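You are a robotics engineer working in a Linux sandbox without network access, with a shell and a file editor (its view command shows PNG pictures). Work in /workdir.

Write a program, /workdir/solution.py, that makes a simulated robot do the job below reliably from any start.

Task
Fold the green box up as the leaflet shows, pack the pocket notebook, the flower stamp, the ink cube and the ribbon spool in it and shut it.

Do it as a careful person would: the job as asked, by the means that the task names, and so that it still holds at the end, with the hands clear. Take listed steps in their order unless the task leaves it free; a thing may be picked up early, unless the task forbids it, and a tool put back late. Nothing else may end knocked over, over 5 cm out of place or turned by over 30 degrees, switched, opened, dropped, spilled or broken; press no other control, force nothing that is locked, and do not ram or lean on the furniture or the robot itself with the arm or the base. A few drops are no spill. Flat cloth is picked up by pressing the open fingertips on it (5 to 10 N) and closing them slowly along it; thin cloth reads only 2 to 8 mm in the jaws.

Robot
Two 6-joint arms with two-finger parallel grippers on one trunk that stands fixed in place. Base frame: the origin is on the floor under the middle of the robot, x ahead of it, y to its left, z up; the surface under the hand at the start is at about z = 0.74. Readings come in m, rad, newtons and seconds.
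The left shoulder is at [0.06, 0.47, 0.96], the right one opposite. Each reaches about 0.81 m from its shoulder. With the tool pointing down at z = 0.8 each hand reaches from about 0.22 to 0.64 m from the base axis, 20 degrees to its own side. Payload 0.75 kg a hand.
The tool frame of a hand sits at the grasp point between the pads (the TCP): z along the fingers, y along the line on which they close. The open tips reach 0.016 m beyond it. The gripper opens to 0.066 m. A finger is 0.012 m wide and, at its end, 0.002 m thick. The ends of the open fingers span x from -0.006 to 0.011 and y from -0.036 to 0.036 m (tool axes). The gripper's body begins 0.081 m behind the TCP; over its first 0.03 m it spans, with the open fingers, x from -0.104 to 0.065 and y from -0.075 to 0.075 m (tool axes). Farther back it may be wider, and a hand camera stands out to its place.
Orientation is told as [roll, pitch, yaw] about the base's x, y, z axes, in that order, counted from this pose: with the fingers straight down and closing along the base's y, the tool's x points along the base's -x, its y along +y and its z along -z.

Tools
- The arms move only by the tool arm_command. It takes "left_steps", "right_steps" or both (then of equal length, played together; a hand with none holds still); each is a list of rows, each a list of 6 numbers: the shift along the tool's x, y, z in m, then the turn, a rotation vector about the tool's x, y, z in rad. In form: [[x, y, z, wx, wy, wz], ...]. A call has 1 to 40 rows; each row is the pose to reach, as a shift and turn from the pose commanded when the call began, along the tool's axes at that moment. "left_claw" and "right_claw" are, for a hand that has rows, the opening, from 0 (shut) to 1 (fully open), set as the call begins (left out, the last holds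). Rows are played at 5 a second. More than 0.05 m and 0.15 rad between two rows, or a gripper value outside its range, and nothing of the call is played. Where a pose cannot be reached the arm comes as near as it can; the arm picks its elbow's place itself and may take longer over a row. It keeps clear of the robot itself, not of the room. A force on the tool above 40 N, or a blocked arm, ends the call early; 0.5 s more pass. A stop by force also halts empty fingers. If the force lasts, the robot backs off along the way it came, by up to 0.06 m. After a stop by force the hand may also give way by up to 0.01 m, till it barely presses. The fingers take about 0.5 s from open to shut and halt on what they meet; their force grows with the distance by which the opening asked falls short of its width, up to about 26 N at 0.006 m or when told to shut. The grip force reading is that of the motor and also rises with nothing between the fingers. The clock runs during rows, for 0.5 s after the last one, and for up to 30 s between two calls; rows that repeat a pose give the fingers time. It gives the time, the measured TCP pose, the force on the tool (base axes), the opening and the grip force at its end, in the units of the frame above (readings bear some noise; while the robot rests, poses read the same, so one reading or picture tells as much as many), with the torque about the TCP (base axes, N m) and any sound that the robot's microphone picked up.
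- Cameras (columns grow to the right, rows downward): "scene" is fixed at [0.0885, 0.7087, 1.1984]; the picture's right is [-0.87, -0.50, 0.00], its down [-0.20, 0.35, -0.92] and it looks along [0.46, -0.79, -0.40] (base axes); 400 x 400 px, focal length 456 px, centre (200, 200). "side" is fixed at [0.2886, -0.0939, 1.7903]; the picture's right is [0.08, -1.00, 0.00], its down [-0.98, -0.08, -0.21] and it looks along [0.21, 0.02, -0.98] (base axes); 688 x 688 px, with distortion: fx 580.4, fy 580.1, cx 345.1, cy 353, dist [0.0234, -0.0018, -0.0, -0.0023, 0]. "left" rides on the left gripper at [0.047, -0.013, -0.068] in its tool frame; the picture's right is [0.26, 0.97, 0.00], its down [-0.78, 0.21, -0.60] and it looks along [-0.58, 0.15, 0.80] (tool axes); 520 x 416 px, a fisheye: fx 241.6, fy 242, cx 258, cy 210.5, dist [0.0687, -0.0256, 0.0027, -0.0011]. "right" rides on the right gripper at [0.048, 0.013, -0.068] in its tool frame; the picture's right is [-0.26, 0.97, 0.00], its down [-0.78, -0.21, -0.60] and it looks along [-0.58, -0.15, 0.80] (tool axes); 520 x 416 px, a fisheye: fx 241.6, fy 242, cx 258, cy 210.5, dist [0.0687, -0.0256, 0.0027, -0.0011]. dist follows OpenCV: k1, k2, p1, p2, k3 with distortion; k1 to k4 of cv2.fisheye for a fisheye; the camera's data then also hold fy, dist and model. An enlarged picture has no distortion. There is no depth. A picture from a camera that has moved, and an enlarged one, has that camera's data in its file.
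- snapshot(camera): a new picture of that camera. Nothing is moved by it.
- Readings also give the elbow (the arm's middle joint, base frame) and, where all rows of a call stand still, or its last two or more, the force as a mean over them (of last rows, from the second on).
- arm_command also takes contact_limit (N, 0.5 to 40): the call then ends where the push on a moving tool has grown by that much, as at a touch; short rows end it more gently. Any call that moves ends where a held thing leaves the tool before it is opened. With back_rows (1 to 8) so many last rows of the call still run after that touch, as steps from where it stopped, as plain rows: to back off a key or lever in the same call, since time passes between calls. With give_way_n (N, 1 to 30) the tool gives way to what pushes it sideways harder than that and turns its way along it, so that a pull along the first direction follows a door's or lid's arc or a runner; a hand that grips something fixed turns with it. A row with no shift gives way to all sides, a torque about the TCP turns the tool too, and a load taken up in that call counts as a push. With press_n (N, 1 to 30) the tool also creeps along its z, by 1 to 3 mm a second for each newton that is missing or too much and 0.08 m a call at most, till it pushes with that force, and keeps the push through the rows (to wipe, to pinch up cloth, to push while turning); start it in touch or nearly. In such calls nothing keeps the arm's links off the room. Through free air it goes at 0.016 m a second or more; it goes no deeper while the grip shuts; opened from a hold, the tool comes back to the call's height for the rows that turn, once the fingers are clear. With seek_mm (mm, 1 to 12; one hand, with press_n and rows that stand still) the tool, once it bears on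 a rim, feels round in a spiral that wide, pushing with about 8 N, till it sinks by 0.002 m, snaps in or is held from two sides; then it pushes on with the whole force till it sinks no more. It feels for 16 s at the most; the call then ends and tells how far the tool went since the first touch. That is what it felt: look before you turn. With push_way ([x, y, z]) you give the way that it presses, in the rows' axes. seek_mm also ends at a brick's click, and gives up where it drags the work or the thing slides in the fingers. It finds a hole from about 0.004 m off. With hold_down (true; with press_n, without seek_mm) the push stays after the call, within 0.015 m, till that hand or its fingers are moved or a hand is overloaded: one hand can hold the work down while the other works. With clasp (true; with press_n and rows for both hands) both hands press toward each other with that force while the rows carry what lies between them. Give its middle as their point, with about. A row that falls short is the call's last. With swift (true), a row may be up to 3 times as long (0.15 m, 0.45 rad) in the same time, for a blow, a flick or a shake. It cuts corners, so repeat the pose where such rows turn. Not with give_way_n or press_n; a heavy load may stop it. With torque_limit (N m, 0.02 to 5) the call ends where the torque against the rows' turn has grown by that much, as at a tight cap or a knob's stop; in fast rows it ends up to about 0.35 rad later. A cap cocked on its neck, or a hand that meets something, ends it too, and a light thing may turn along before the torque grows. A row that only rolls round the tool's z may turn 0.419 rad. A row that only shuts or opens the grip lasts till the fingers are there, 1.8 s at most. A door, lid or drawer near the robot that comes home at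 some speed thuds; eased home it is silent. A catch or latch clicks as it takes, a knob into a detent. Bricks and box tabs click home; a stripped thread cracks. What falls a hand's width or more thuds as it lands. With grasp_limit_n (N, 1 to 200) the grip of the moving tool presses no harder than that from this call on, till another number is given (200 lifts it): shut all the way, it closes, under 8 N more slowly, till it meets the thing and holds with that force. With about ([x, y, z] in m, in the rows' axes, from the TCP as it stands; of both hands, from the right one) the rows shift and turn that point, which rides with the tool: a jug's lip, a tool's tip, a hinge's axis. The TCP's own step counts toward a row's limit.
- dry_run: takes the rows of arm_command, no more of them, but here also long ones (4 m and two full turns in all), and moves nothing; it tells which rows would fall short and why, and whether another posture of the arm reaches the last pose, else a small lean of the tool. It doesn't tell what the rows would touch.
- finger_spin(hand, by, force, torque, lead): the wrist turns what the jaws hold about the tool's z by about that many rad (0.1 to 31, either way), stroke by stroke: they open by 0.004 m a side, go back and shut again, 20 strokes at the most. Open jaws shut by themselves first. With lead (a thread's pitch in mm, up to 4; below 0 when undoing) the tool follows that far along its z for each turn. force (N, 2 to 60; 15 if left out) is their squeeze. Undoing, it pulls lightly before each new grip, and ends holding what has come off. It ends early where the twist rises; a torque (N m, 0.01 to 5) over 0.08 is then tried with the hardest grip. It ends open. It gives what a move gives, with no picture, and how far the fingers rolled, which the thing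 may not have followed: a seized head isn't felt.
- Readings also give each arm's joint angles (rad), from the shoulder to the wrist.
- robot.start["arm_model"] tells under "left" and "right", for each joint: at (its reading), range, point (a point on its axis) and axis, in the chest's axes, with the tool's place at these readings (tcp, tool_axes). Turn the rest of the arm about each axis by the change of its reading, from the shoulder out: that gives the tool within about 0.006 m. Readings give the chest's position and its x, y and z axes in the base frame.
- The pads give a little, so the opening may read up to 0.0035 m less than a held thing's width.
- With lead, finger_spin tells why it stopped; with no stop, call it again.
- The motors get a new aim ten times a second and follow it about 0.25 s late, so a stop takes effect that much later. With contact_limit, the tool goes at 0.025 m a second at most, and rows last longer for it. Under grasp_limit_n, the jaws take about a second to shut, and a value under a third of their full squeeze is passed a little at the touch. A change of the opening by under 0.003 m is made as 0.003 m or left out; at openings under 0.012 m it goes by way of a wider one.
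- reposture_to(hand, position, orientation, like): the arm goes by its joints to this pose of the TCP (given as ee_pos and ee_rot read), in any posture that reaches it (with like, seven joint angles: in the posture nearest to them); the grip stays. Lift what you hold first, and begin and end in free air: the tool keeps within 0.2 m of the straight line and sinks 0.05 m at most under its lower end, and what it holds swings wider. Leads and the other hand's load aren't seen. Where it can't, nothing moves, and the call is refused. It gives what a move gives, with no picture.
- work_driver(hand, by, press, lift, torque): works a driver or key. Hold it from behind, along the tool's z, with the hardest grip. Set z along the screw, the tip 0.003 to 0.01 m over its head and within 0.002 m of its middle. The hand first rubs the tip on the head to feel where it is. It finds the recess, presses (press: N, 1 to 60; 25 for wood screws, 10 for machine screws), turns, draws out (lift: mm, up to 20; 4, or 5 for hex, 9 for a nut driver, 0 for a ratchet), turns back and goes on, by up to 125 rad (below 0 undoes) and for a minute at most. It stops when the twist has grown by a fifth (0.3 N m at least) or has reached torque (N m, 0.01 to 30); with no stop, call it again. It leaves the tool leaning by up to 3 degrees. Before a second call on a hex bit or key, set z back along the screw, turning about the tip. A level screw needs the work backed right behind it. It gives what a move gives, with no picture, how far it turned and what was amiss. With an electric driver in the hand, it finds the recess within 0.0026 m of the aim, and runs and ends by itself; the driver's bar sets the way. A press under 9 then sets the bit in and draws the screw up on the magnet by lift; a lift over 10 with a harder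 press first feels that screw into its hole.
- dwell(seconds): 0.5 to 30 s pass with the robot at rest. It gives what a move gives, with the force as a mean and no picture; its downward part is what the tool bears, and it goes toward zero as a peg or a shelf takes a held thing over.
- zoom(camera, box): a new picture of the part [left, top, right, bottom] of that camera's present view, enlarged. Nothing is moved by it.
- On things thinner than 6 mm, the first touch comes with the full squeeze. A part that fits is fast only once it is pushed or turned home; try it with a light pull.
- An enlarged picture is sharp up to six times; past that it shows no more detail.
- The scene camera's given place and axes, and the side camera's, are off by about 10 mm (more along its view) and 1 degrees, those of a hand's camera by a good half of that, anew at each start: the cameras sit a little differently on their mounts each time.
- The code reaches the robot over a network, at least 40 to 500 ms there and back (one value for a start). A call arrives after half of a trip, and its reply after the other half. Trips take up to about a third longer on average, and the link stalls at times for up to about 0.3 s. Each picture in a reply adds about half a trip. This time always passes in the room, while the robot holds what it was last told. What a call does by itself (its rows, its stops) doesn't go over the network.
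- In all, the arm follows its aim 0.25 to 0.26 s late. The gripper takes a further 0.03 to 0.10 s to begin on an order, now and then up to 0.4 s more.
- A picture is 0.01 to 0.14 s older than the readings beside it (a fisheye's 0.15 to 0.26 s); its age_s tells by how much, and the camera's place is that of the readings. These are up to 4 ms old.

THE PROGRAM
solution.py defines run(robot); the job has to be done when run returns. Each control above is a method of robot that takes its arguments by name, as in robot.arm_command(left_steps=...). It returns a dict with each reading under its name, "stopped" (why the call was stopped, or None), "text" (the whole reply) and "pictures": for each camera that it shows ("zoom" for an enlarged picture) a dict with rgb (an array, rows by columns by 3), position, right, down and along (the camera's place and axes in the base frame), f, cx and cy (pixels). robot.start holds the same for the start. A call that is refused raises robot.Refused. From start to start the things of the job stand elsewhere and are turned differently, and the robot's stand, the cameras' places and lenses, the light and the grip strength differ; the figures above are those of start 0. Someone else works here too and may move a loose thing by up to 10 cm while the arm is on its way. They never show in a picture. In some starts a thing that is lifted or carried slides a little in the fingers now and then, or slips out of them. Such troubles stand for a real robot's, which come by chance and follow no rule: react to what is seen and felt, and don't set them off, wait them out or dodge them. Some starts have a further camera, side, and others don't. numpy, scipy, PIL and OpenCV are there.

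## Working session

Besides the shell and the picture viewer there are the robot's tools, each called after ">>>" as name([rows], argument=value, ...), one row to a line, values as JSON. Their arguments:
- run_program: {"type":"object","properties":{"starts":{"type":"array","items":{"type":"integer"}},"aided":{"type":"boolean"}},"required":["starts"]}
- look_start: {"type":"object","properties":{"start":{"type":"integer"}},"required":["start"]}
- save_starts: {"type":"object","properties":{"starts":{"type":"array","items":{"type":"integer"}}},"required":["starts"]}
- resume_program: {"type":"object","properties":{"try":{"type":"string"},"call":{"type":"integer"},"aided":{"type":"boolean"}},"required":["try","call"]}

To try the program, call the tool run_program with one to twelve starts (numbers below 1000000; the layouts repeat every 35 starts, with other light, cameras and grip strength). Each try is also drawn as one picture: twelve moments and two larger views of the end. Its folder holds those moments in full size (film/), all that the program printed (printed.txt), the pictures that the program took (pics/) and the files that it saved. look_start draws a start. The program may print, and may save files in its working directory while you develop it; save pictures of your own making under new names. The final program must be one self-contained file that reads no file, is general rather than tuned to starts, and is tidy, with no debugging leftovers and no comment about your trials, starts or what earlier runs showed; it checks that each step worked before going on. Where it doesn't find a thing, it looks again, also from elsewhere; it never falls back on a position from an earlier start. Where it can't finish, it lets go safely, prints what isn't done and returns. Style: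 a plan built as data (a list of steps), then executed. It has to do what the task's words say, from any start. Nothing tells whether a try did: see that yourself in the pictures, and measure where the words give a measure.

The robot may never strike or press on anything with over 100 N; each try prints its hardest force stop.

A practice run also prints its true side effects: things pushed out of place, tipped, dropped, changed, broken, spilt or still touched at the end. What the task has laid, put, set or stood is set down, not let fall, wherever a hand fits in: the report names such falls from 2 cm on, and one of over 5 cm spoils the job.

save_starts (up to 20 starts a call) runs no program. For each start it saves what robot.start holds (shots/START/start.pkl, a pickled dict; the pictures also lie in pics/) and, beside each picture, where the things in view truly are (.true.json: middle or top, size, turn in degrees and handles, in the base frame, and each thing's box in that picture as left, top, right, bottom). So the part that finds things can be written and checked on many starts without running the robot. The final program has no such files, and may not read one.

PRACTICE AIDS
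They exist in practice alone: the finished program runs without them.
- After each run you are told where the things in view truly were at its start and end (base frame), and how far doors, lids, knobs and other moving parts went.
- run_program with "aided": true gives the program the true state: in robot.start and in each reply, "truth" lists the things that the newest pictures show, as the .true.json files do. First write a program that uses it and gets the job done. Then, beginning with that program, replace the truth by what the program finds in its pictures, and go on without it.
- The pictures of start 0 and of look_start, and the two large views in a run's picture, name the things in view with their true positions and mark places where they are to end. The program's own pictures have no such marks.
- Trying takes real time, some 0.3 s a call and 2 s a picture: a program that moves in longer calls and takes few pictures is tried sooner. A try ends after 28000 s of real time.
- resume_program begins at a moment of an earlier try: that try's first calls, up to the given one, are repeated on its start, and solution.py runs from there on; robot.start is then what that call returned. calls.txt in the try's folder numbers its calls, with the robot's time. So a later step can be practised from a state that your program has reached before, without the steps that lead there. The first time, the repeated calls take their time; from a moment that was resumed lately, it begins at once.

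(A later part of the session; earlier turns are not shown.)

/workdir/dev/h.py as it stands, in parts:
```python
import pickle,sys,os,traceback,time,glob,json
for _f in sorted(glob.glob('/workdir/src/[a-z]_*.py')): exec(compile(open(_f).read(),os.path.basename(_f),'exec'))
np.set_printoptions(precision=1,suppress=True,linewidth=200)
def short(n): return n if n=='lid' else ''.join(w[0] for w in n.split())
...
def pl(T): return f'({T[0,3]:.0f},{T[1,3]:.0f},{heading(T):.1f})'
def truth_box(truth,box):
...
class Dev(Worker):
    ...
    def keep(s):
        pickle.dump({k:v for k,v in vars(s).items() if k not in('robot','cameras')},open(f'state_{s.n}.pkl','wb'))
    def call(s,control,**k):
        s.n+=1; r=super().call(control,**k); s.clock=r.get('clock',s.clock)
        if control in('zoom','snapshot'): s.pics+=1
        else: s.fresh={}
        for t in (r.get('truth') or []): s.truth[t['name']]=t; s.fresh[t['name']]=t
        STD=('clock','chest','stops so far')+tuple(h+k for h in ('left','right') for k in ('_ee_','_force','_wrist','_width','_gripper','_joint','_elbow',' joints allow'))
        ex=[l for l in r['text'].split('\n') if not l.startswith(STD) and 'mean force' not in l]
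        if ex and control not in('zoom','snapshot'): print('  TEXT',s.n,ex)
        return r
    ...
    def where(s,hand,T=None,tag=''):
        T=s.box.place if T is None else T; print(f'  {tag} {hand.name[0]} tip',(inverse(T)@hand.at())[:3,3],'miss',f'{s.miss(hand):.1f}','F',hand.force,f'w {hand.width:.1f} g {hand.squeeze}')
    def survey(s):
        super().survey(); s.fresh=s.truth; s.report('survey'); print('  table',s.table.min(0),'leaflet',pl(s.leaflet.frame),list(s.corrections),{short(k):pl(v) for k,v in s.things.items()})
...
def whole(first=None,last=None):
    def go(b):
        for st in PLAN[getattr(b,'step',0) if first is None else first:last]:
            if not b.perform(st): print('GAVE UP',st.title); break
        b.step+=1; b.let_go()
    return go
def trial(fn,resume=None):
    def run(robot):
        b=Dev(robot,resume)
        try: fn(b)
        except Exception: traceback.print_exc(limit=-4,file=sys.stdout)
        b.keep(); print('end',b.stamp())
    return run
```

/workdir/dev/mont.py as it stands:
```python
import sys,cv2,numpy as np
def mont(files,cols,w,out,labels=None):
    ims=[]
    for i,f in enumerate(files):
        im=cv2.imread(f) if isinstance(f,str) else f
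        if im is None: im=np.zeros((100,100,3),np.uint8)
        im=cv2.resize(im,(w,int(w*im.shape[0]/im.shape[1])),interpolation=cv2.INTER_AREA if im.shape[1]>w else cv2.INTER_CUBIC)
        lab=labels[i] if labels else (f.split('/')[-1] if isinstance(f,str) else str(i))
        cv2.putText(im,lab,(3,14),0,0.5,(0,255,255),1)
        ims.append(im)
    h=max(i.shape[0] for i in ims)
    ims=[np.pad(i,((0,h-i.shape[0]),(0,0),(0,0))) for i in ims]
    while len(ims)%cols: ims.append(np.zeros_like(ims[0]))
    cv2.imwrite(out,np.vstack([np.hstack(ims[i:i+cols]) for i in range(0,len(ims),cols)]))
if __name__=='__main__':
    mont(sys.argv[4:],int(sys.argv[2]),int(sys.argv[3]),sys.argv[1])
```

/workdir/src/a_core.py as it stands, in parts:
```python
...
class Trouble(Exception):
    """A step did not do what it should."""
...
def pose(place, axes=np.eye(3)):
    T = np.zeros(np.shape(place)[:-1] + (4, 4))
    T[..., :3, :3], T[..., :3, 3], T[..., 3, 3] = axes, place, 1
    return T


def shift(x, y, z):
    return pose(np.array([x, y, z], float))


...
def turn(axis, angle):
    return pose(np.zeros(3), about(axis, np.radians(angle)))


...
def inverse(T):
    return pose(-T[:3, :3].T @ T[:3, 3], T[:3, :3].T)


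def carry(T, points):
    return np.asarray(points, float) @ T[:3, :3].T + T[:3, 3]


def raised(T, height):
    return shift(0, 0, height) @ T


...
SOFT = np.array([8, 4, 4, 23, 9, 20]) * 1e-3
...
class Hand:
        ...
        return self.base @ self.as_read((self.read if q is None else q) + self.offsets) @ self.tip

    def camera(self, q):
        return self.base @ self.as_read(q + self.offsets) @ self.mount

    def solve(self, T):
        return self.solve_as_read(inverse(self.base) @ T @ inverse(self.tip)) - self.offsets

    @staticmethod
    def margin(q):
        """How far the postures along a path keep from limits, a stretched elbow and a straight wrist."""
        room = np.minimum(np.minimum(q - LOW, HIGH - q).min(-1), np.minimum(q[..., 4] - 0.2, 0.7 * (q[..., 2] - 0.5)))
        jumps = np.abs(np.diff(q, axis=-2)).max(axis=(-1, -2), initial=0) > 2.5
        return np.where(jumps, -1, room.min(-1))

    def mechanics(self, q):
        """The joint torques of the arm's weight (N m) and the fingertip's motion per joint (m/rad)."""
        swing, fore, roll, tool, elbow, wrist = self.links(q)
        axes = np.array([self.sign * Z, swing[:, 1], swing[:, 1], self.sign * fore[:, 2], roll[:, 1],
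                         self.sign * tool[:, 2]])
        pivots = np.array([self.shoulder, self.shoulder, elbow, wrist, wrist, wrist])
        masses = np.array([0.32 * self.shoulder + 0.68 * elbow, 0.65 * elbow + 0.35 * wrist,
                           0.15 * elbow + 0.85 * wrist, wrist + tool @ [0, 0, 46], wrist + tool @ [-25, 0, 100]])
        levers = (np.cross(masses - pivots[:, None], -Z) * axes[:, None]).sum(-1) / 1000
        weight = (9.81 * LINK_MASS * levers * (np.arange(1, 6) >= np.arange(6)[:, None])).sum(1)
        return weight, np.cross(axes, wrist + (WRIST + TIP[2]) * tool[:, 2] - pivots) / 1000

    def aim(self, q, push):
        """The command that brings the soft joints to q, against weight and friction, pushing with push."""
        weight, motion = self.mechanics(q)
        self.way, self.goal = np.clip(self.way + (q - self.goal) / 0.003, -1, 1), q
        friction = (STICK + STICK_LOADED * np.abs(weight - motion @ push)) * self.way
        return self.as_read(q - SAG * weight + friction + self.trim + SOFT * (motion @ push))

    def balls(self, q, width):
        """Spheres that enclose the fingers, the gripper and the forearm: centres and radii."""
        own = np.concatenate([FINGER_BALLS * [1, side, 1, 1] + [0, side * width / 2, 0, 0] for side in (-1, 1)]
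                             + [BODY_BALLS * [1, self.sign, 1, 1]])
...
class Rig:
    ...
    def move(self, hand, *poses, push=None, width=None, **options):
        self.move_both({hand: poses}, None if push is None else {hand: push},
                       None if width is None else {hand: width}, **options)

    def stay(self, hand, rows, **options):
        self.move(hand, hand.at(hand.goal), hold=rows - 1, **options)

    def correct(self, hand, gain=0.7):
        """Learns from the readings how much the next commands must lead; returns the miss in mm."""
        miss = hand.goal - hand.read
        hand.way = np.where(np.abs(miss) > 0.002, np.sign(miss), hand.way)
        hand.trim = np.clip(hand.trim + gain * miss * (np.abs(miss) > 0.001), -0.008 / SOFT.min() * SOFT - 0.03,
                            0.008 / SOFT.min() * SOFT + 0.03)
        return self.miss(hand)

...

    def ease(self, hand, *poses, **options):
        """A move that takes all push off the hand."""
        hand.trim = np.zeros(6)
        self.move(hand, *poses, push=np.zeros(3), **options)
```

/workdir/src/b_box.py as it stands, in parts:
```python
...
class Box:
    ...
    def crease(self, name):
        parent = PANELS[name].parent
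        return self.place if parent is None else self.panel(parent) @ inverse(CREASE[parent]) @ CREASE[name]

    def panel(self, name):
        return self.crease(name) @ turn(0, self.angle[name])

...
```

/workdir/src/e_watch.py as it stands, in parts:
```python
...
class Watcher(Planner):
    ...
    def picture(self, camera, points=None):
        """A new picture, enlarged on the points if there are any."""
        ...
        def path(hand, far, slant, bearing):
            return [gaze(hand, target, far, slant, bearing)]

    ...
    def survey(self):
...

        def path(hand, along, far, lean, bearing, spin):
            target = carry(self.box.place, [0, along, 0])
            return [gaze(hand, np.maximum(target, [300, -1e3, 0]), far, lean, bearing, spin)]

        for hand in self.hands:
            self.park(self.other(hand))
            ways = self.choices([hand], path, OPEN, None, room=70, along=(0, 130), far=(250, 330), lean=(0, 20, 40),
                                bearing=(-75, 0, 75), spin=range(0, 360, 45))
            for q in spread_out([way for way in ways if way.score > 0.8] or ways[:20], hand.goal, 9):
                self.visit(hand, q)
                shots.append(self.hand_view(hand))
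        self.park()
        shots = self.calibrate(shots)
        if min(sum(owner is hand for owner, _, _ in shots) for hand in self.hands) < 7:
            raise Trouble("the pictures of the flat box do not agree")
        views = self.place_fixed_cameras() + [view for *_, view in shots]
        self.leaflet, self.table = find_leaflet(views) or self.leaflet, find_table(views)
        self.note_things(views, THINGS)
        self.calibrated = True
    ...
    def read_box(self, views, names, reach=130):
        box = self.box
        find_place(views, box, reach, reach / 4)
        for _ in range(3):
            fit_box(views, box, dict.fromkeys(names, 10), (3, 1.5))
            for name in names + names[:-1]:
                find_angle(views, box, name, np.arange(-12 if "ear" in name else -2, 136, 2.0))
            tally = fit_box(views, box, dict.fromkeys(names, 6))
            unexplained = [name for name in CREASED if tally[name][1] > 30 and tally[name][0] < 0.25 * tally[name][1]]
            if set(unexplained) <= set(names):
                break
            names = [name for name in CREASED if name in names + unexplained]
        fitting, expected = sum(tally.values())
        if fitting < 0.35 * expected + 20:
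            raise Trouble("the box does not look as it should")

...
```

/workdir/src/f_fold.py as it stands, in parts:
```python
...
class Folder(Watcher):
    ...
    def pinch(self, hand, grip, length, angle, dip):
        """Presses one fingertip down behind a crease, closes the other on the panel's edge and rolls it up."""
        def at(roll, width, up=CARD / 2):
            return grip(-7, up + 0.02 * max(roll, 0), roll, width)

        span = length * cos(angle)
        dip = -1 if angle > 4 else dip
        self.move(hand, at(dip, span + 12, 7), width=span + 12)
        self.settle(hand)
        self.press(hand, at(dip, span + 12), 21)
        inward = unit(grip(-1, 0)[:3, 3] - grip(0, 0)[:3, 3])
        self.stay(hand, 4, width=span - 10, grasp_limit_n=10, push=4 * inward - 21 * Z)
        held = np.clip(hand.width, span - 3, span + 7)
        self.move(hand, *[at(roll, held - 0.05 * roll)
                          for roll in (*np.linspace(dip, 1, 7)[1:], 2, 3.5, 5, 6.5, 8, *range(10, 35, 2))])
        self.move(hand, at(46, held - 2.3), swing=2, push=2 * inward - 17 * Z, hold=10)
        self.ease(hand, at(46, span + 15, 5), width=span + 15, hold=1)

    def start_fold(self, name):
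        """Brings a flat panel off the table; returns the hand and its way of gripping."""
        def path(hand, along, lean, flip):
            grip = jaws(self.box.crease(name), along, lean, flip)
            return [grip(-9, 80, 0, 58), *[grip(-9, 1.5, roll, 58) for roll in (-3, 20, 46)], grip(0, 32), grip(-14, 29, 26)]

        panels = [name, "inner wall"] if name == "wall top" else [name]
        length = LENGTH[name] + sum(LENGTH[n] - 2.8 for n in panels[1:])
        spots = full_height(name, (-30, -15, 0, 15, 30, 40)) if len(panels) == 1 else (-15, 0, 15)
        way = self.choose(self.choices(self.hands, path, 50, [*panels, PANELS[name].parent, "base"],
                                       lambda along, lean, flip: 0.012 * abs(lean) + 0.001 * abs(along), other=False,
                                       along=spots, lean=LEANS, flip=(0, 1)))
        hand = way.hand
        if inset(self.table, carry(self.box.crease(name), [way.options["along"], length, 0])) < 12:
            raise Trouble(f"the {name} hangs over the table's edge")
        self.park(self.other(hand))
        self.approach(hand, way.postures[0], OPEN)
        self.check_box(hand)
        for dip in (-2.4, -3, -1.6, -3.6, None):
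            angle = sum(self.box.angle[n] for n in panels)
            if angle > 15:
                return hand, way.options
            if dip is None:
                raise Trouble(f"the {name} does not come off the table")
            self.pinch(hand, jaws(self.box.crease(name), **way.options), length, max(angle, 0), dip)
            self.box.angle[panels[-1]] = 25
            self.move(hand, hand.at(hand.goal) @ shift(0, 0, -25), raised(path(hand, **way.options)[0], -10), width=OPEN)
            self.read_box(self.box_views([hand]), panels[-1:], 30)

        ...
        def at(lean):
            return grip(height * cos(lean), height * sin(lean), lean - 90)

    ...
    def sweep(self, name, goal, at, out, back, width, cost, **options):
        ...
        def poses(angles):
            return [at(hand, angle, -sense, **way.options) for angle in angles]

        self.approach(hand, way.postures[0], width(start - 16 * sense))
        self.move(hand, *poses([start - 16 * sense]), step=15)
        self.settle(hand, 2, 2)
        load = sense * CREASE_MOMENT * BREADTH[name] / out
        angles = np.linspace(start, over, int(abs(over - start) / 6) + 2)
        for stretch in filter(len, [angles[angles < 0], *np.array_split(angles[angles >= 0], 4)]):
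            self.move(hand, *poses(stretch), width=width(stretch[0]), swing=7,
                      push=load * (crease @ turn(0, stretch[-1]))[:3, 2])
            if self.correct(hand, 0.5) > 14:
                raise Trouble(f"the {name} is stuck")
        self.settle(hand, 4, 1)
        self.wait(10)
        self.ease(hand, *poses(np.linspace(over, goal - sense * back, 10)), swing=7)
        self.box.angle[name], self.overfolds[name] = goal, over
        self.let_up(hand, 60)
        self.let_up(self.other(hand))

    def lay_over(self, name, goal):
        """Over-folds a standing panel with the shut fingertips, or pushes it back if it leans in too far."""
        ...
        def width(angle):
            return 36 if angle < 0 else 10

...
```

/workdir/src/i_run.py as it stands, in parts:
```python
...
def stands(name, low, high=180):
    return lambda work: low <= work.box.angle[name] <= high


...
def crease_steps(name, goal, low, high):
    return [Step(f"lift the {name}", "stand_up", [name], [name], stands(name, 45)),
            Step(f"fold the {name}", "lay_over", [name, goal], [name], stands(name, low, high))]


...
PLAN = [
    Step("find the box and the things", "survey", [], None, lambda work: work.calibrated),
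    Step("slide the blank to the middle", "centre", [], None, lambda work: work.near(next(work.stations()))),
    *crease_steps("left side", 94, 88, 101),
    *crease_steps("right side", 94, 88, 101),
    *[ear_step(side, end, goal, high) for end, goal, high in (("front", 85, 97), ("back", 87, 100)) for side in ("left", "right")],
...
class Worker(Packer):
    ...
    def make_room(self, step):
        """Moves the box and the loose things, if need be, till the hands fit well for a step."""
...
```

View /workdir/runs/080_start0/film.png

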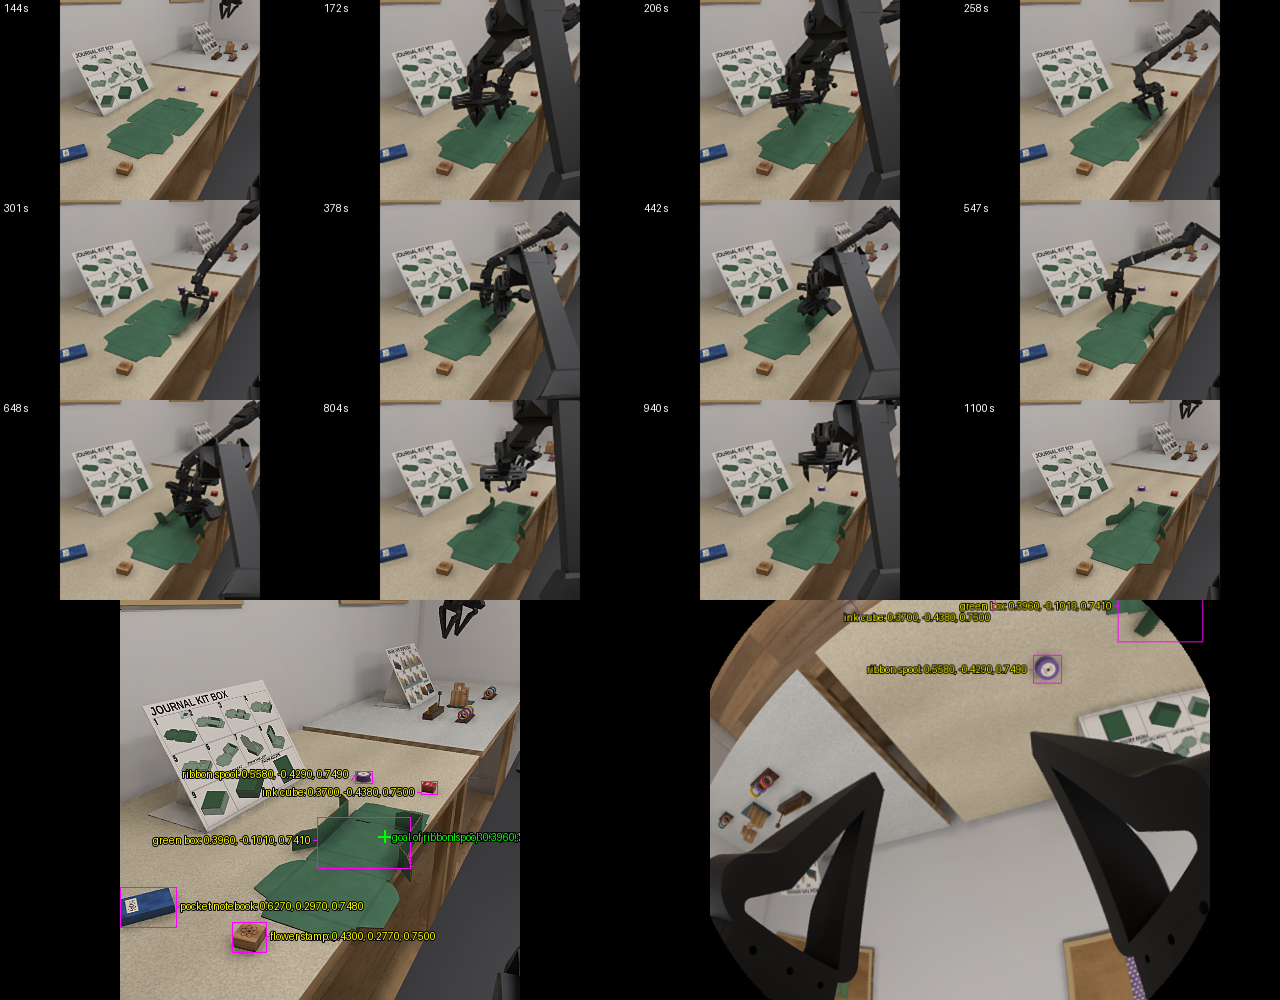

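```bash
cd /workdir; sed -n 148,160p runs/080_start0/calls.txt | cut -c1-260; python3 - <<'E'
def sub(f,a,b,n=1):
    s=open('/workdir/src/'+f).read(); assert s.count(a)>=1,(f,a); open('/workdir/src/'+f,'w').write(s.replace(a,b) if n==0 else s.replace(a,b,n))
sub('e_watch.py','np.arange(-12 if "ear" in name else -2, 136, 2.0)','np.arange(-70 if "ear" in name else -2, 126, 2.0)')
sub('f_fold.py','''spin=range(0, 360, 45))

    def turn_ear''','''spin=range(0, 360, 45))
        self.box.angle.update({ear: min(self.box.angle[ear], -42) for ear in CARRIED[name][1:] if self.box.angle[ear] < 20})

    def turn_ear''')
sub('i_run.py','[name, goal], [name], stands(name, low, high))]','[name, goal], CARRIED[name], stands(name, low, high))]')
s=open('dev/h.py').read()
s=s.replace('''    def survey(s):''','''    probe=None
    def play(s,postures,*a,**k):
        try: super().play(postures,*a,**k)
        finally:
            if s.probe: s.peek(postures)
    def peek(s,hands):
        s.picture('side' if 'side' in s.corrections else 'scene',np.concatenate([carry(s.box.panel(n),OUTLINE[n]) for n in s.probe])); s.pics-=1
        ang,place=truth_box(s.fresh,s.box); C=s.box.crease(s.probe[0]); o=f'   {s.n} '+(pl(s.gauge@place) if place is not None else '')+' '+' '.join(f'{short(k)}={ang[k]:.0f}' for k in s.probe if k in ang)
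        for h in hands:
            T=inverse(C)@h.at(); G=inverse(C)@h.at(h.goal); o+=f' {h.name[0]} {np.round(T[:3,3])} miss{np.round(T[:3,3]-G[:3,3])} F{np.round(C[:3,:3].T@h.force)} w{h.width:.0f} g{h.squeeze:.0f}'
        print(o.replace('. ',' ').replace('.]',']').replace('  ',' '))
    def survey(s):''')
open('dev/h.py','w').write(s)
E
cat > solution.py <<'E'
import sys; sys.path.insert(0,'/workdir/dev')
from h import *
def go(b):
    b.make_room(PLAN[2]); b.keep(); b.probe=['left side','base']
    b.start_fold('left side')
run=trial(go,(80,108))
E
```

```text
148 246.9 s arm_command
149 248.0 s arm_command
150 249.2 s arm_command
151 250.4 s arm_command
152 251.8 s arm_command
153 257.7 s arm_command
154 261.5 s arm_command
155 262.3 s arm_command
156 263.1 s reposture_to
157 264.3 s arm_command
158 266.1 s arm_command
159 266.9 s reposture_to
160 271.5 s arm_command
```

>>> resume_program(try="080_start0", call=108, aided=true)

```text
start 0: the program ran to its end; ended at 272 s after 66 calls; force stops 0; side effects: none; picture: runs/081_start0/film.png
truly, at the start (base frame, m): green box middle [0.487, -0.109, 0.741], turned -1.0 degrees; pocket notebook middle [0.627, 0.297, 0.748], turned -35.0 degrees; green box inside top [0.487, -0.107, 0.743], turned -1.0 degrees; flower stamp middle [0.43, 0.277, 0.75], turned 10.0 degrees; ink cube middle [0.37, -0.438, 0.75], turned -88.0 degrees; ribbon spool middle [0.558, -0.429, 0.749], turned -169.0 degrees; green box left front ear middle [0.376, -0.215, 0.741], turned to -0.0 degrees (shut 90.0, open 0.0); green box left side middle [0.377, -0.108, 0.741], turned to 0.0 degrees (shut 90.0, open 0.0); green box front wall middle [0.486, -0.214, 0.741], turned to -0.0 degrees (shut 90.0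, open 0.0); green box wall top middle [0.486, -0.241, 0.741], turned to -0.0 degrees (shut 90.0, open 0.0); green box inner wall middle [0.485, -0.268, 0.741], turned to 0.0 degrees (shut 90.0, open 0.0); green box left lid wing middle [0.39, 0.101, 0.741], turned to 0.0 degrees (shut 90.0, open 0.0); green box left back ear middle [0.379, -0.003, 0.741], turned to 0.0 degrees (shut 90.0, open 0.0); green box back wall middle [0.489, -0.004, 0.741], turned to -0.0 degrees (shut 90.0, open 0.0); green box right front ear middle [0.596, -0.218, 0.741], turned to -0.0 degrees (shut 90.0, open 0.0); green box lid middle [0.49, 0.096, 0.741], turned to 0.0 degrees (shut 90.0, open 0.0)
truly, at the end (base frame, m): green box middle [0.48, -0.1, 0.742], turned -2.0 degrees; pocket notebook middle [0.627, 0.297, 0.748], turned -35.0 degrees; green box inside top [0.48, -0.098, 0.743], turned -2.0 degrees; flower stamp middle [0.43, 0.277, 0.75], turned 10.0 degrees; ink cube middle [0.37, -0.438, 0.75], turned -88.0 degrees; ribbon spool middle [0.558, -0.429, 0.749], turned -169.0 degrees; green box left side middle [0.371, -0.096, 0.75], turned to 21.9 degrees (shut 90.0, open 0.0); green box left front ear middle [0.368, -0.203, 0.751], turned to -0.1 degrees (shut 90.0, open 0.0); green box left back ear middle [0.376, 0.009, 0.751], turned to 0.7 degrees (shut 90.0, open 0.0); green box front wall middle [0.476, -0.205, 0.742], turned to -0.2 degrees (shut 90.0, open 0.0); green box wall top middle [0.475, -0.232, 0.742], turned to -0.1 degrees (shut 90.0, open 0.0); green box back wall middle [0.484, 0.006, 0.742], turned to 0.1 degrees (shut 90.0, open 0.0); green box inner wall middle [0.474, -0.258, 0.742], turned to -0.0 degrees (shut 90.0, open 0.0); green box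 left lid wing middle [0.387, 0.112, 0.742], turned to 0.3 degrees (shut 90.0, open 0.0); green box right side middle [0.59, -0.104, 0.742], turned to 0.2 degrees (shut 90.0, open 0.0); green box right front ear middle [0.586, -0.211, 0.742], turned to 0.0 degrees (shut 90.0, open 0.0)
truly, parts that move: green box left front ear turns from 90 (shut) to 0 (open) degrees: -0 at the start, -0.1 to -0 on the way, -0.1 at the end; green box left side turns from 90 (shut) to 0 (open) degrees: 0 at the start, 0 to 48 on the way, 21.9 at the end; green box front wall turns from 90 (shut) to 0 (open) degrees: -0 at the start, -0.2 to 0.2 on the way, -0.2 at the end; green box wall top turns from 90 (shut) to 0 (open) degrees: -0 at the start, -0.1 to -0 on the way, -0.1 at the end; green box inner wall turns from 90 (shut) to 0 (open) degrees: 0 at the start, 0 to 0 on the way, -0 at the end; green box left lid wing turns from 90 (shut) to 0 (open) degrees: 0 at the start, 0 to 0.3 on the way, 0.3 at the end; green box left back ear turns from 90 (shut) to 0 (open) degrees: 0 at the start, 0 to 0.7 on the way, 0.7 at the end; green box back wall turns from 90 (shut) to 0 (open) degrees: -0 at the start, -0 to 1.4 on the way, 0.1 at the end
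  slide (455,-80,0.0)
  way 108 l 0.94 sp=205,le=10,sp=0
  way 108 r 0.94 sp=0,le=10,sp=45
  look 140 (455,-80,0.2) err(-0.2,-0.0,-0.1) 
  way 140 r 0.79 al=-30,le=-15,fl=0
  142 (455,-80,0.4) ls=0 l [640 -7 378] miss[ 0 -1 -3] F[ 2 -8 5] w66 g0
  145 (455,-80,0.4) ls=0 r [-27 21 81] miss[-1 1 -1] F[-7 7 1] w66 g0
  151 (455,-80,0.4) ls=0 r [-27 22  7] miss[-1 -0 0] F[ 0 -3 3] w59 g0
  153 (455,-80,0.4) ls=0 r [-26 23  6] miss[-0 1 -1] F[ 2 -2 2] w59 g0
  155 (455,-80,0.4) ls=0 r [-25 23  7] miss[1 1 0] F[-5 6 2] w59 g0
  157 (455,-80,0.4) ls=0 r [-24 23  2] miss[1 0 1] F[-1 1 4] w59 g0
  159 (455,-79,0.1) ls=0 r [-24 22  2] miss[ 2 -0 0] F[ 3 -3 10] w59 g0
  161 (455,-79,0.1) ls=0 r [-24 22  2] miss[ 2 -0 0] F[ 0 -1 21] w59 g0
  163 (453,-79,0.0) ls=0 r [-24 23  1] miss[ 2 0 -0] F[-3 6 20] w53 g9
  165 (453,-79,0.2) ls=40 r [-24 17 17] miss[ 2 3 -1] F[-5 12 23] w49 g8
  167 (453,-79,0.1) ls=48 r [-23 17 19] miss[ 2 8 -2] F[-5 13 17] w44 g10
  169 (459,-82,-0.8) ls=22 r [-24 16 28] miss[ 1 2 -1] F[ 8 -12 -6] w62 g0
  171 (479,-92,-1.3) ls=22 r [-26 21 70] miss[-0 1 -1] F[ 7 -8 -3] w66 g0
  look 174 (478,-93,-1.2) err(-0.6,-0.4,0.1) ls=23/22
end [174 p48 271s real 98 cpu 14]
```

```bash
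cd /workdir; ls runs/081_start0/pics | grep png | tail -8 | tr '\n' ' '; cd runs/081_start0/pics; python3 /workdir/dev/mont.py /tmp/m.png 3 420 $(ls *.png | tail -5 | head -3); sed -n 166,172p ../calls.txt
```

```text
196_zoom.png 198_zoom.png 201_zoom.png 203_zoom.png 205_zoom.png 206_right.png 207_zoom.png 208_zoom.png 166 265.8 s arm_command
167 266.0 s zoom
168 267.0 s arm_command
169 267.1 s zoom
170 270.8 s arm_command
171 270.9 s zoom
172 271.2 s snapshot
```

View /tmp/m.png

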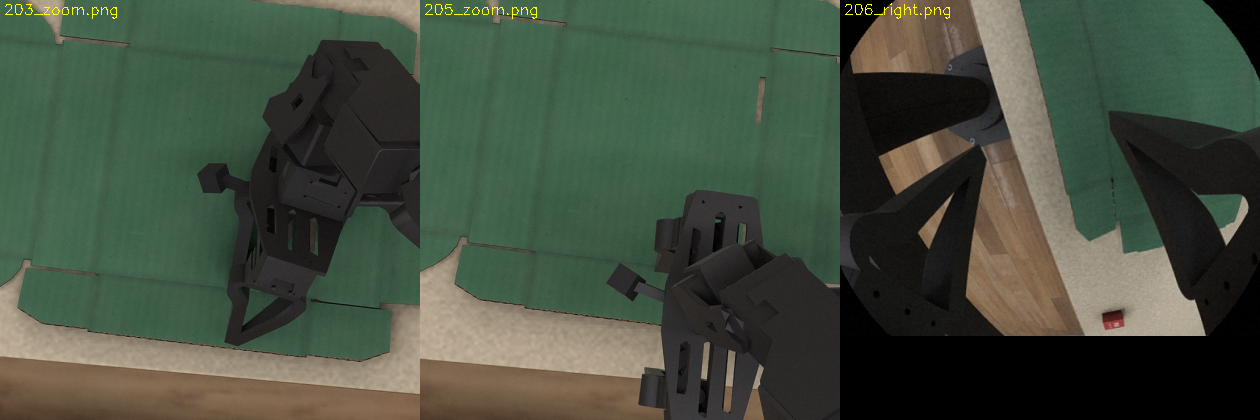

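```bash
cd /workdir; cat > dev/ed.py <<'E'
def sub(f,a,b,n=1):
    s=open('/workdir/src/'+f).read(); assert s.count(a)>=1,(f,a); open('/workdir/src/'+f,'w').write(s.replace(a,b) if n==0 else s.replace(a,b,n))
E
python3 - <<'E'
import sys; sys.path.insert(0,'dev')
from ed import sub
sub('f_fold.py','''        self.ease(hand, at(46, span + 15, 5), width=span + 15, hold=1)
''','''        self.ease(hand, at(46, held - 2.3, 4), hold=2)
        self.move(hand, at(46, held - 2.3, 18), at(40, held, 30), width=span + 15, step=8)
''')
sub('f_fold.py','''            self.move(hand, hand.at(hand.goal) @ shift(0, 0, -25), raised(path(hand, **way.options)[0], -10), width=OPEN)''','''            self.move(hand, raised(path(hand, **way.options)[0], -10), width=OPEN, swing=7)''')
E
cat > solution.py <<'E'
import sys; sys.path.insert(0,'/workdir/dev')
from h import *
run=trial(whole(2,10),(80,108))
E
```

```text
(no output)
```

>>> resume_program(try="080_start0", call=108, aided=true)

```text
start 0: the program ran to its end; ended at 909 s after 404 calls; force stops 1, the hardest at 40 N; side effects: none; picture: runs/082_start0/film.png
truly, at the start (base frame, m): green box middle [0.487, -0.109, 0.741], turned -1.0 degrees; pocket notebook middle [0.627, 0.297, 0.748], turned -35.0 degrees; green box inside top [0.487, -0.107, 0.743], turned -1.0 degrees; flower stamp middle [0.43, 0.277, 0.75], turned 10.0 degrees; ink cube middle [0.37, -0.438, 0.75], turned -88.0 degrees; ribbon spool middle [0.558, -0.429, 0.749], turned -169.0 degrees; green box left front ear middle [0.376, -0.215, 0.741], turned to -0.0 degrees (shut 90.0, open 0.0); green box left side middle [0.377, -0.108, 0.741], turned to 0.0 degrees (shut 90.0, open 0.0); green box front wall middle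 [0.486, -0.214, 0.741], turned to -0.0 degrees (shut 90.0, open 0.0); green box wall top middle [0.486, -0.241, 0.741], turned to -0.0 degrees (shut 90.0, open 0.0); green box inner wall middle [0.485, -0.268, 0.741], turned to 0.0 degrees (shut 90.0, open 0.0); green box left lid wing middle [0.39, 0.101, 0.741], turned to 0.0 degrees (shut 90.0, open 0.0); green box left back ear middle [0.379, -0.003, 0.741], turned to 0.0 degrees (shut 90.0, open 0.0); green box back wall middle [0.489, -0.004, 0.741], turned to -0.0 degrees (shut 90.0, open 0.0); green box right front ear middle [0.596, -0.218, 0.741], turned to -0.0 degrees (shut 90.0, open 0.0); green box lid middle [0.49, 0.096, 0.741], turned to 0.0 degrees (shut 90.0, open 0.0)
truly, at the end (base frame, m): green box middle [0.416, -0.085, 0.742], turned -3.0 degrees; pocket notebook middle [0.627, 0.297, 0.748], turned -35.0 degrees; green box inside top [0.416, -0.084, 0.743], turned -3.0 degrees; flower stamp middle [0.43, 0.277, 0.75], turned 10.0 degrees; ink cube middle [0.37, -0.438, 0.75], turned -88.0 degrees; ribbon spool middle [0.558, -0.429, 0.749], turned -169.0 degrees
truly, parts that move: green box left front ear turns from 90 (shut) to 0 (open) degrees: -0 at the start, -49.5 to 144.3 on the way, 85.6 at the end; green box left side turns from 90 (shut) to 0 (open) degrees: 0 at the start, 0 to 151.9 on the way, 85 at the end; green box front wall turns from 90 (shut) to 0 (open) degrees: -0 at the start, -0 to 0.6 on the way, 0 at the end; green box wall top turns from 90 (shut) to 0 (open) degrees: -0 at the start, -0.1 to -0 on the way, -0 at the end; green box inner wall turns from 90 (shut) to 0 (open) degrees: 0 at the start, 0 to 0.1 on the way, 0 at the end; green box left lid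 wing turns from 90 (shut) to 0 (open) degrees: 0 at the start, 0 to 0.4 on the way, 0.3 at the end; green box left back ear turns from 90 (shut) to 0 (open) degrees: 0 at the start, -49.4 to 149.4 on the way, 85.3 at the end; green box back wall turns from 90 (shut) to 0 (open) degrees: -0 at the start, -0.6 to 0.7 on the way, -0.1 at the end
w the measured one']
  look 161 (457,-80,-0.1) err(0.4,-0.5,0.2) ls=23/23
  look 179 (462,-76,0.2) err(0.2,0.3,0.1) ls=64/64
#3 fold the left side [179 p52 300s real 109 cpu 16]
  way 179 l 0.86 al=40,le=10,sp=135
  way 181 r 0.96 sp=(40, -55),le=10,sp=45,be=-30
  TEXT 199 ['stopped in row 2 (right hand): the force on the tool passed its limit at 40 N (the readings are from after the stop); the commanded pose is now the measured one']
While trying to fold the left side: the arm stopped in row 2 (right hand): the force on the tool passed its limit at 40 N (the readings are from after the stop); the commanded pose is now the measured one.
  look 218 (492,-79,1.0) err(-0.1,-0.2,-0.0) ls=78/79 lfe=-10/-10 lbe=-11/-10
  way 220 l 0.82 al=0,le=30,sp=45
  way 222 r 0.96 sp=(40, -55),le=10,sp=0,be=30
  look 256 (494,-80,0.7) err(-0.2,0.1,0.1) ls=89/90 lfe=-25/-26 lbe=-26/-26
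#4 lift the right side [256 p68 441s real 221 cpu 35]
  slide (410,-80,0.0)
  way 256 l 0.94 sp=205,le=10,sp=0
  way 256 r 0.94 sp=0,le=10,sp=45
  look 288 (424,-80,0.4) err(-0.1,-0.5,0.1) 
  way 288 r 0.49 al=30,le=15,fl=0
  TEXT 304 ['stopped in row 3 (right hand): the held thing left the tool; the commanded pose is now the measured one']
  look 310 (418,-82,-0.5) err(-0.7,0.5,0.2) rs=24/23
  look 328 (418,-80,-0.7) err(-0.5,-0.2,0.1) rs=66/64
#5 fold the right side [328 p85 562s real 311 cpu 49]
  way 328 r 0.86 al=40,le=10,sp=45
  way 330 l 0.92 sp=(-40, 55),le=20,sp=135,be=0
  look 365 (415,-81,-1.9) err(-0.1,-0.7,0.3) rs=96/95 rfe=-42/-43 rbe=-43/-43
#6 turn in the left front ear [365 p92 630s real 359 cpu 56]
  way 365 r 1.00 le=0,fl=0
  way 367 l 0.84 sp=(-40, 55),le=40,sp=45,be=-30
  look 399 (414,-80,-1.9) err(-0.3,-0.2,0.2) ls=86/86 lfe=86/86
#7 turn in the right front ear [399 p99 695s real 409 cpu 62]
  way 399 r 1.00 le=0,fl=0
  way 401 l 0.92 sp=(-40, 55),le=20,sp=45,be=0
  look 435 (414,-80,-1.9) err(-0.4,-0.5,0.2) rs=87/87 rfe=84/84
#8 turn in the left back ear [435 p106 759s real 467 cpu 69]
  way 435 l 0.80 le=10,fl=1
  way 437 r 0.84 sp=(0, -55),le=40,sp=90,be=30
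  look 468 (415,-78,-1.9) err(0.0,0.0,0.1) ls=85/85 lbe=86/85
#9 turn in the right back ear [468 p113 826s real 535 cpu 77]
  way 468 l 0.39 le=20,fl=1
  way 470 r 0.92 sp=(0, -55),le=20,sp=45,be=30
  TEXT 493 ['stopped in row 11 (left hand): the held thing left the tool; the commanded pose is now the measured one']
  look 506 (414,-79,-1.7) err(-0.3,-0.4,0.1) rs=92/91 rbe=87/87
end [512 p120 909s real 618 cpu 84]
```

```bash
cd /workdir; head -c 700 runs/082_start0/printed.txt; sed -n 195,203p runs/082_start0/calls.txt
```

```text
#2 lift the left side [108 p35 181s real 0 cpu 1]
  slide (455,-80,0.0)
  way 108 l 0.94 sp=205,le=10,sp=0
  way 108 r 0.94 sp=0,le=10,sp=45
  look 140 (454,-80,0.2) err(-0.6,-0.3,-0.1) 
  way 140 r 0.79 al=-30,le=-15,fl=0
  TEXT 155 ['stopped in row 3 (right hand): the held thing left the tool; the commanded pose is now the measured one']
  look 161 (457,-80,-0.1) err(0.4,-0.5,0.2) ls=23/23
  look 179 (462,-76,0.2) err(0.2,0.3,0.1) ls=64/64
#3 fold the left side [179 p52 300s real 109 cpu 16]
  way 179 l 0.86 al=40,le=10,sp=135
  way 181 r 0.96 sp=(40, -55),le=10,sp=45,be=-30
  TEXT 199 ['stopped in row 2 (right hand): the force on the tool passed its limit at 40 N (the readings are from af195 336.4 s arm_command
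196 337.8 s arm_command
197 339.1 s arm_command
198 340.6 s arm_command
199 341.6 s arm_command
200 342.8 s arm_command
201 344.6 s arm_command
202 345.4 s reposture_to
203 346.6 s arm_command
```

```bash
cd /workdir; python3 - <<'E'
s=open('dev/h.py').read()
s=s.replace('''        STD=(''','''        if control not in('zoom','snapshot') and s.box is not None:
            fr=sys._getframe(1); st=[]
            while fr and len(st)<2:
                if fr.f_code.co_name not in('send','play','move','move_both','stay','wait','ease','call') and not fr.f_code.co_filename.endswith('h.py') or fr.f_code.co_filename=='e_watch.py': st.append(f'{fr.f_code.co_name}:{fr.f_lineno}')
                fr=fr.f_back
            B=inverse(s.box.place); o=f'{s.n} {s.clock:.0f}s {"<".join(st)}'
            for h in s.hands:
                T=B@h.at(); G=B@h.at(h.goal)
                if T[2,3]<200: o+=f' | {h.name[0]}{"*" if h.name+"_steps" in k else ""} {np.round(T[:3,3])} m{np.round(T[:3,3]-G[:3,3])} F{np.round(B[:3,:3]@h.force)} w{h.width:.0f} g{h.squeeze:.0f}'
            open('trace.txt','a').write(re.sub(r' +',' ',o.replace('. ',' ').replace('.]',']').replace('-0 ','0 ').replace('-0]','0]')).replace('[ ','[')+'\\n')
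        STD=(''')
s=s.replace("if ex and control not in('zoom','snapshot'): print('  TEXT',s.n,ex)","if ex and control not in('zoom','snapshot'): print('  TEXT',s.n,' '.join(ex).replace('; the commanded pose is now the measured one','')[:150])")
open('dev/h.py','w').write(s)
E
cat > solution.py <<'E'
import sys; sys.path.insert(0,'/workdir/dev')
from h import *
def go(b):
    b.probe=['left side','base']
    b.lay_over('left side',94)
run=trial(go,(82,179))
E
```

```text
(no output)
```

>>> resume_program(try="082_start0", call=179, aided=true)

```text
start 0: the program ran to its end; ended at 360 s after 49 calls; force stops 0; side effects: none; picture: runs/083_start0/film.png
truly, at the start (base frame, m): green box middle [0.487, -0.109, 0.741], turned -1.0 degrees; pocket notebook middle [0.627, 0.297, 0.748], turned -35.0 degrees; green box inside top [0.487, -0.107, 0.743], turned -1.0 degrees; flower stamp middle [0.43, 0.277, 0.75], turned 10.0 degrees; ink cube middle [0.37, -0.438, 0.75], turned -88.0 degrees; ribbon spool middle [0.558, -0.429, 0.749], turned -169.0 degrees; green box left front ear middle [0.376, -0.215, 0.741], turned to -0.0 degrees (shut 90.0, open 0.0); green box left side middle [0.377, -0.108, 0.741], turned to 0.0 degrees (shut 90.0, open 0.0); green box front wall middle [0.486, -0.214, 0.741], turned to -0.0 degrees (shut 90.0, open 0.0); green box wall top middle [0.486, -0.241, 0.741], turned to -0.0 degrees (shut 90.0, open 0.0); green box inner wall middle [0.485, -0.268, 0.741], turned to 0.0 degrees (shut 90.0, open 0.0); green box left lid wing middle [0.39, 0.101, 0.741], turned to 0.0 degrees (shut 90.0, open 0.0); green box left back ear middle [0.379, -0.003, 0.741], turned to 0.0 degrees (shut 90.0, open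 0.0); green box back wall middle [0.489, -0.004, 0.741], turned to -0.0 degrees (shut 90.0, open 0.0); green box right front ear middle [0.596, -0.218, 0.741], turned to -0.0 degrees (shut 90.0, open 0.0); green box lid middle [0.49, 0.096, 0.741], turned to 0.0 degrees (shut 90.0, open 0.0)
truly, at the end (base frame, m): green box middle [0.467, -0.086, 0.741], turned -1.0 degrees; pocket notebook middle [0.627, 0.297, 0.748], turned -35.0 degrees; green box inside top [0.467, -0.085, 0.743], turned -1.0 degrees; flower stamp middle [0.43, 0.277, 0.75], turned 10.0 degrees; ink cube middle [0.37, -0.438, 0.75], turned -88.0 degrees; ribbon spool middle [0.558, -0.429, 0.749], turned -169.0 degrees; green box left side middle [0.381, -0.085, 0.765], turned to 92.2 degrees (shut 90.0, open 0.0); green box left back ear middle [0.37, 0.016, 0.765], turned to -31.8 degrees (shut 90.0, open 0.0); green box front wall middle [0.465, -0.192, 0.742], turned to 0.6 degrees (shut 90.0, open 0.0); green box wall top middle [0.464, -0.219, 0.742], turned to -0.1 degrees (shut 90.0, open 0.0); green box right front ear middle [0.575, -0.196, 0.742], turned to 0.5 degrees (shut 90.0, open 0.0); green box right side middle [0.577, -0.089, 0.742], turned to 1.0 degrees (shut 90.0, open 0.0); green box inner wall middle [0.463, -0.245, 0.742], turned to -0.0 degrees (shut 90.0, open 0.0); green box left front ear middle [0.364, -0.187, 0.766], turned to -31.7 degrees (shut 90.0, open 0.0); green box back wall middle [0.469, 0.019, 0.742], turned to 0.1 degrees (shut 90.0, open 0.0); green box left lid wing middle [0.371, 0.124, 0.742], turned to 0.1 degrees (shut 90.0, open 0.0)
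truly, parts that move: green box left front ear turns from 90 (shut) to 0 (open) degrees: -0 at the start, -58.9 to -0 on the way, -31.7 at the end; green box left side turns from 90 (shut) to 0 (open) degrees: 0 at the start, 0 to 154.6 on the way, 92.2 at the end; green box front wall turns from 90 (shut) to 0 (open) degrees: -0 at the start, -0 to 0.6 on the way, 0.6 at the end; green box wall top turns from 90 (shut) to 0 (open) degrees: -0 at the start, -0.1 to -0 on the way, -0.1 at the end; green box inner wall turns from 90 (shut) to 0 (open) degrees: 0 at the start, 0 to 0 on the way, -0 at the end; green box left lid wing turns from 90 (shut) to 0 (open) degrees: 0 at the start, 0 to 0.2 on the way, 0.1 at the end; green box left back ear turns from 90 (shut) to 0 (open) degrees: 0 at the start, -58.9 to 0.4 on the way, -31.8 at the end; green box back wall turns from 90 (shut) to 0 (open) degrees: -0 at the start, -0.6 to 0.7 on the way, 0.1 at the end
  way 179 l 0.86 al=40,le=10,sp=135
  181 (461,-76,0.1) ls=64 l [636  2 379] miss[ 0 -0 -2] F[ 2 -7 4] w66 g0
  way 182 r 0.96 sp=(40, -55),le=10,sp=45,be=-30
  184 (461,-76,0.1) ls=64 r [ -54 -128  88] miss[ 1 -1 10] F[-8 10 -0] w0 g20
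  190 (461,-76,0.1) ls=64 r [ -57 -126  7] miss[-2 0 -0] F[ 1 -2 2] w0 g20
  192 (461,-76,0.1) ls=64 r [ -57 -126  2] miss[-2 0 -0] F[-6 9 10] w0 g21
  194 (461,-76,0.1) ls=64 r [ -57 -126  2] miss[-2 0 -0] F[-1 3 13] w0 g20
  196 (461,-76,0.1) ls=64 r [ -57 -126  2] miss[-2 0 -0] F[-4 3 18] w0 g20
  198 (461,-76,0.1) ls=64 l [41 46 69] miss[ 1 3 -2] F[11 6 1] w0 g21
  201 (461,-76,0.1) ls=64 l [40 45 11] miss[0 2 0] F[-2 -2 2] w0 g20
  203 (461,-76,0.1) ls=93 l [44 7 35] miss[ 4 -5 -2] F[14 10 1] w0 g21
  205 (461,-76,0.1) ls=108 l [40 -4 35] miss[-0 3 -2] F[14 13 1] w0 g21
  207 (461,-76,0.1) ls=131 l [ 38 -18 29] miss[-2 4 -1] F[14 12 4] w0 g20
  209 (462,-77,0.1) ls=144 l [ 38 -25 22] miss[-2 8 5] F[19 17 14] w0 g20
  211 (465,-80,-0.3) ls=149 l [ 34 -31 19] miss[-6 2 2] F[ 5 8 15] w0 g20
  213 (465,-80,-0.2) ls=151 l [ 35 -32 18] miss[-5 1 1] F[-16 -6  6] w0 g21
  215 (465,-80,-0.3) ls=151 l [ 37 -31 18] miss[-3 2 1] F[-11 -2  4] w0 g20
  217 (465,-80,-0.3) ls=152 l [ 39 -31 17] miss[-1 2 -1] F[ 8 11 11] w0 g20
  220 (466,-79,-0.5) ls=92 l [41 17 34] miss[ 1 1 -2] F[-15 -9 -4] w0 g20
  222 (466,-79,-0.5) ls=92 l [41 17 33] miss[ 1 1 -2] F[-14 -9 -4] w0 g20
  224 (466,-79,-0.5) ls=92 l [41 17 93] miss[ 1 1 -2] F[-1 0 -5] w0 g21
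  226 (466,-79,-0.5) ls=92 r [ -61 -129  2] miss[-6 -2 -0] F[-4 4 7] w0 g21
  228 (465,-79,-0.5) ls=92 r [ -58 -127  76] miss[-3 -1 -1] F[-0 -1 -5] w0 g21
end [228 p55 360s real 79 cpu 5]
```

```bash
cd /workdir; python3 - <<'E'
import sys; sys.path.insert(0,'dev')
from ed import sub
s=open('src/a_core.py').read()
a=s.index('    def correct(self'); b=s.index('    def ease(self')
s=s[:a]+'''    @staticmethod
    def miss(hand, along=None):
        """How far the fingertips are from their goal: in all, or only along a direction."""
        off = (hand.at(hand.goal) - hand.at())[:3, 3]
        return off if along is None else (off @ along) * along

    def correct(self, hand, gain=0.7, along=None):
        """Learns from the readings how much the next commands must lead; returns the miss in mm."""
        off = self.miss(hand, along)
        miss = hand.solve(pose(off - self.miss(hand)) @ hand.at(hand.goal)) - hand.read
        hand.way = np.where(np.abs(miss) > 0.002, np.sign(miss), hand.way)
        hand.trim = np.clip(hand.trim + gain * miss * (np.abs(miss) > 0.001), -2 * SOFT - 0.03, 2 * SOFT + 0.03)
        return np.linalg.norm(off)

    def settle(self, hand, tries=3, within=1.2, along=None):
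        for _ in range(tries):
            if np.linalg.norm(self.miss(hand, along)) < within:
                break
            self.correct(hand, 0.7, along)
            self.stay(hand, 2)

'''+s[b:]
open('src/a_core.py','w').write(s)
sub('f_fold.py','''            self.move(hand, *poses(stretch), width=width(stretch[0]), swing=7,
                      push=load * (crease @ turn(0, stretch[-1]))[:3, 2])
            if self.correct(hand, 0.5) > 14:
                raise Trouble(f"the {name} is stuck")
        self.settle(hand, 4, 1)''','''            normal = (crease @ turn(0, stretch[-1]))[:3, 2]
            self.move(hand, *poses(stretch), width=width(stretch[0]), swing=7, push=load * normal)
            if self.correct(hand, 0.5, normal) > 14:
                raise Trouble(f"the {name} is stuck")
        self.settle(hand, 4, 0.8, normal)''')
s=open('dev/h.py').read()
s=s.replace("f'{s.miss(hand):.1f}'","s.miss(hand)")
open('dev/h.py','w').write(s)
E
cat > solution.py <<'E'
import sys; sys.path.insert(0,'/workdir/dev')
from h import *
run=trial(whole(10,19),(82,512))
E
```

```text
(no output)
```

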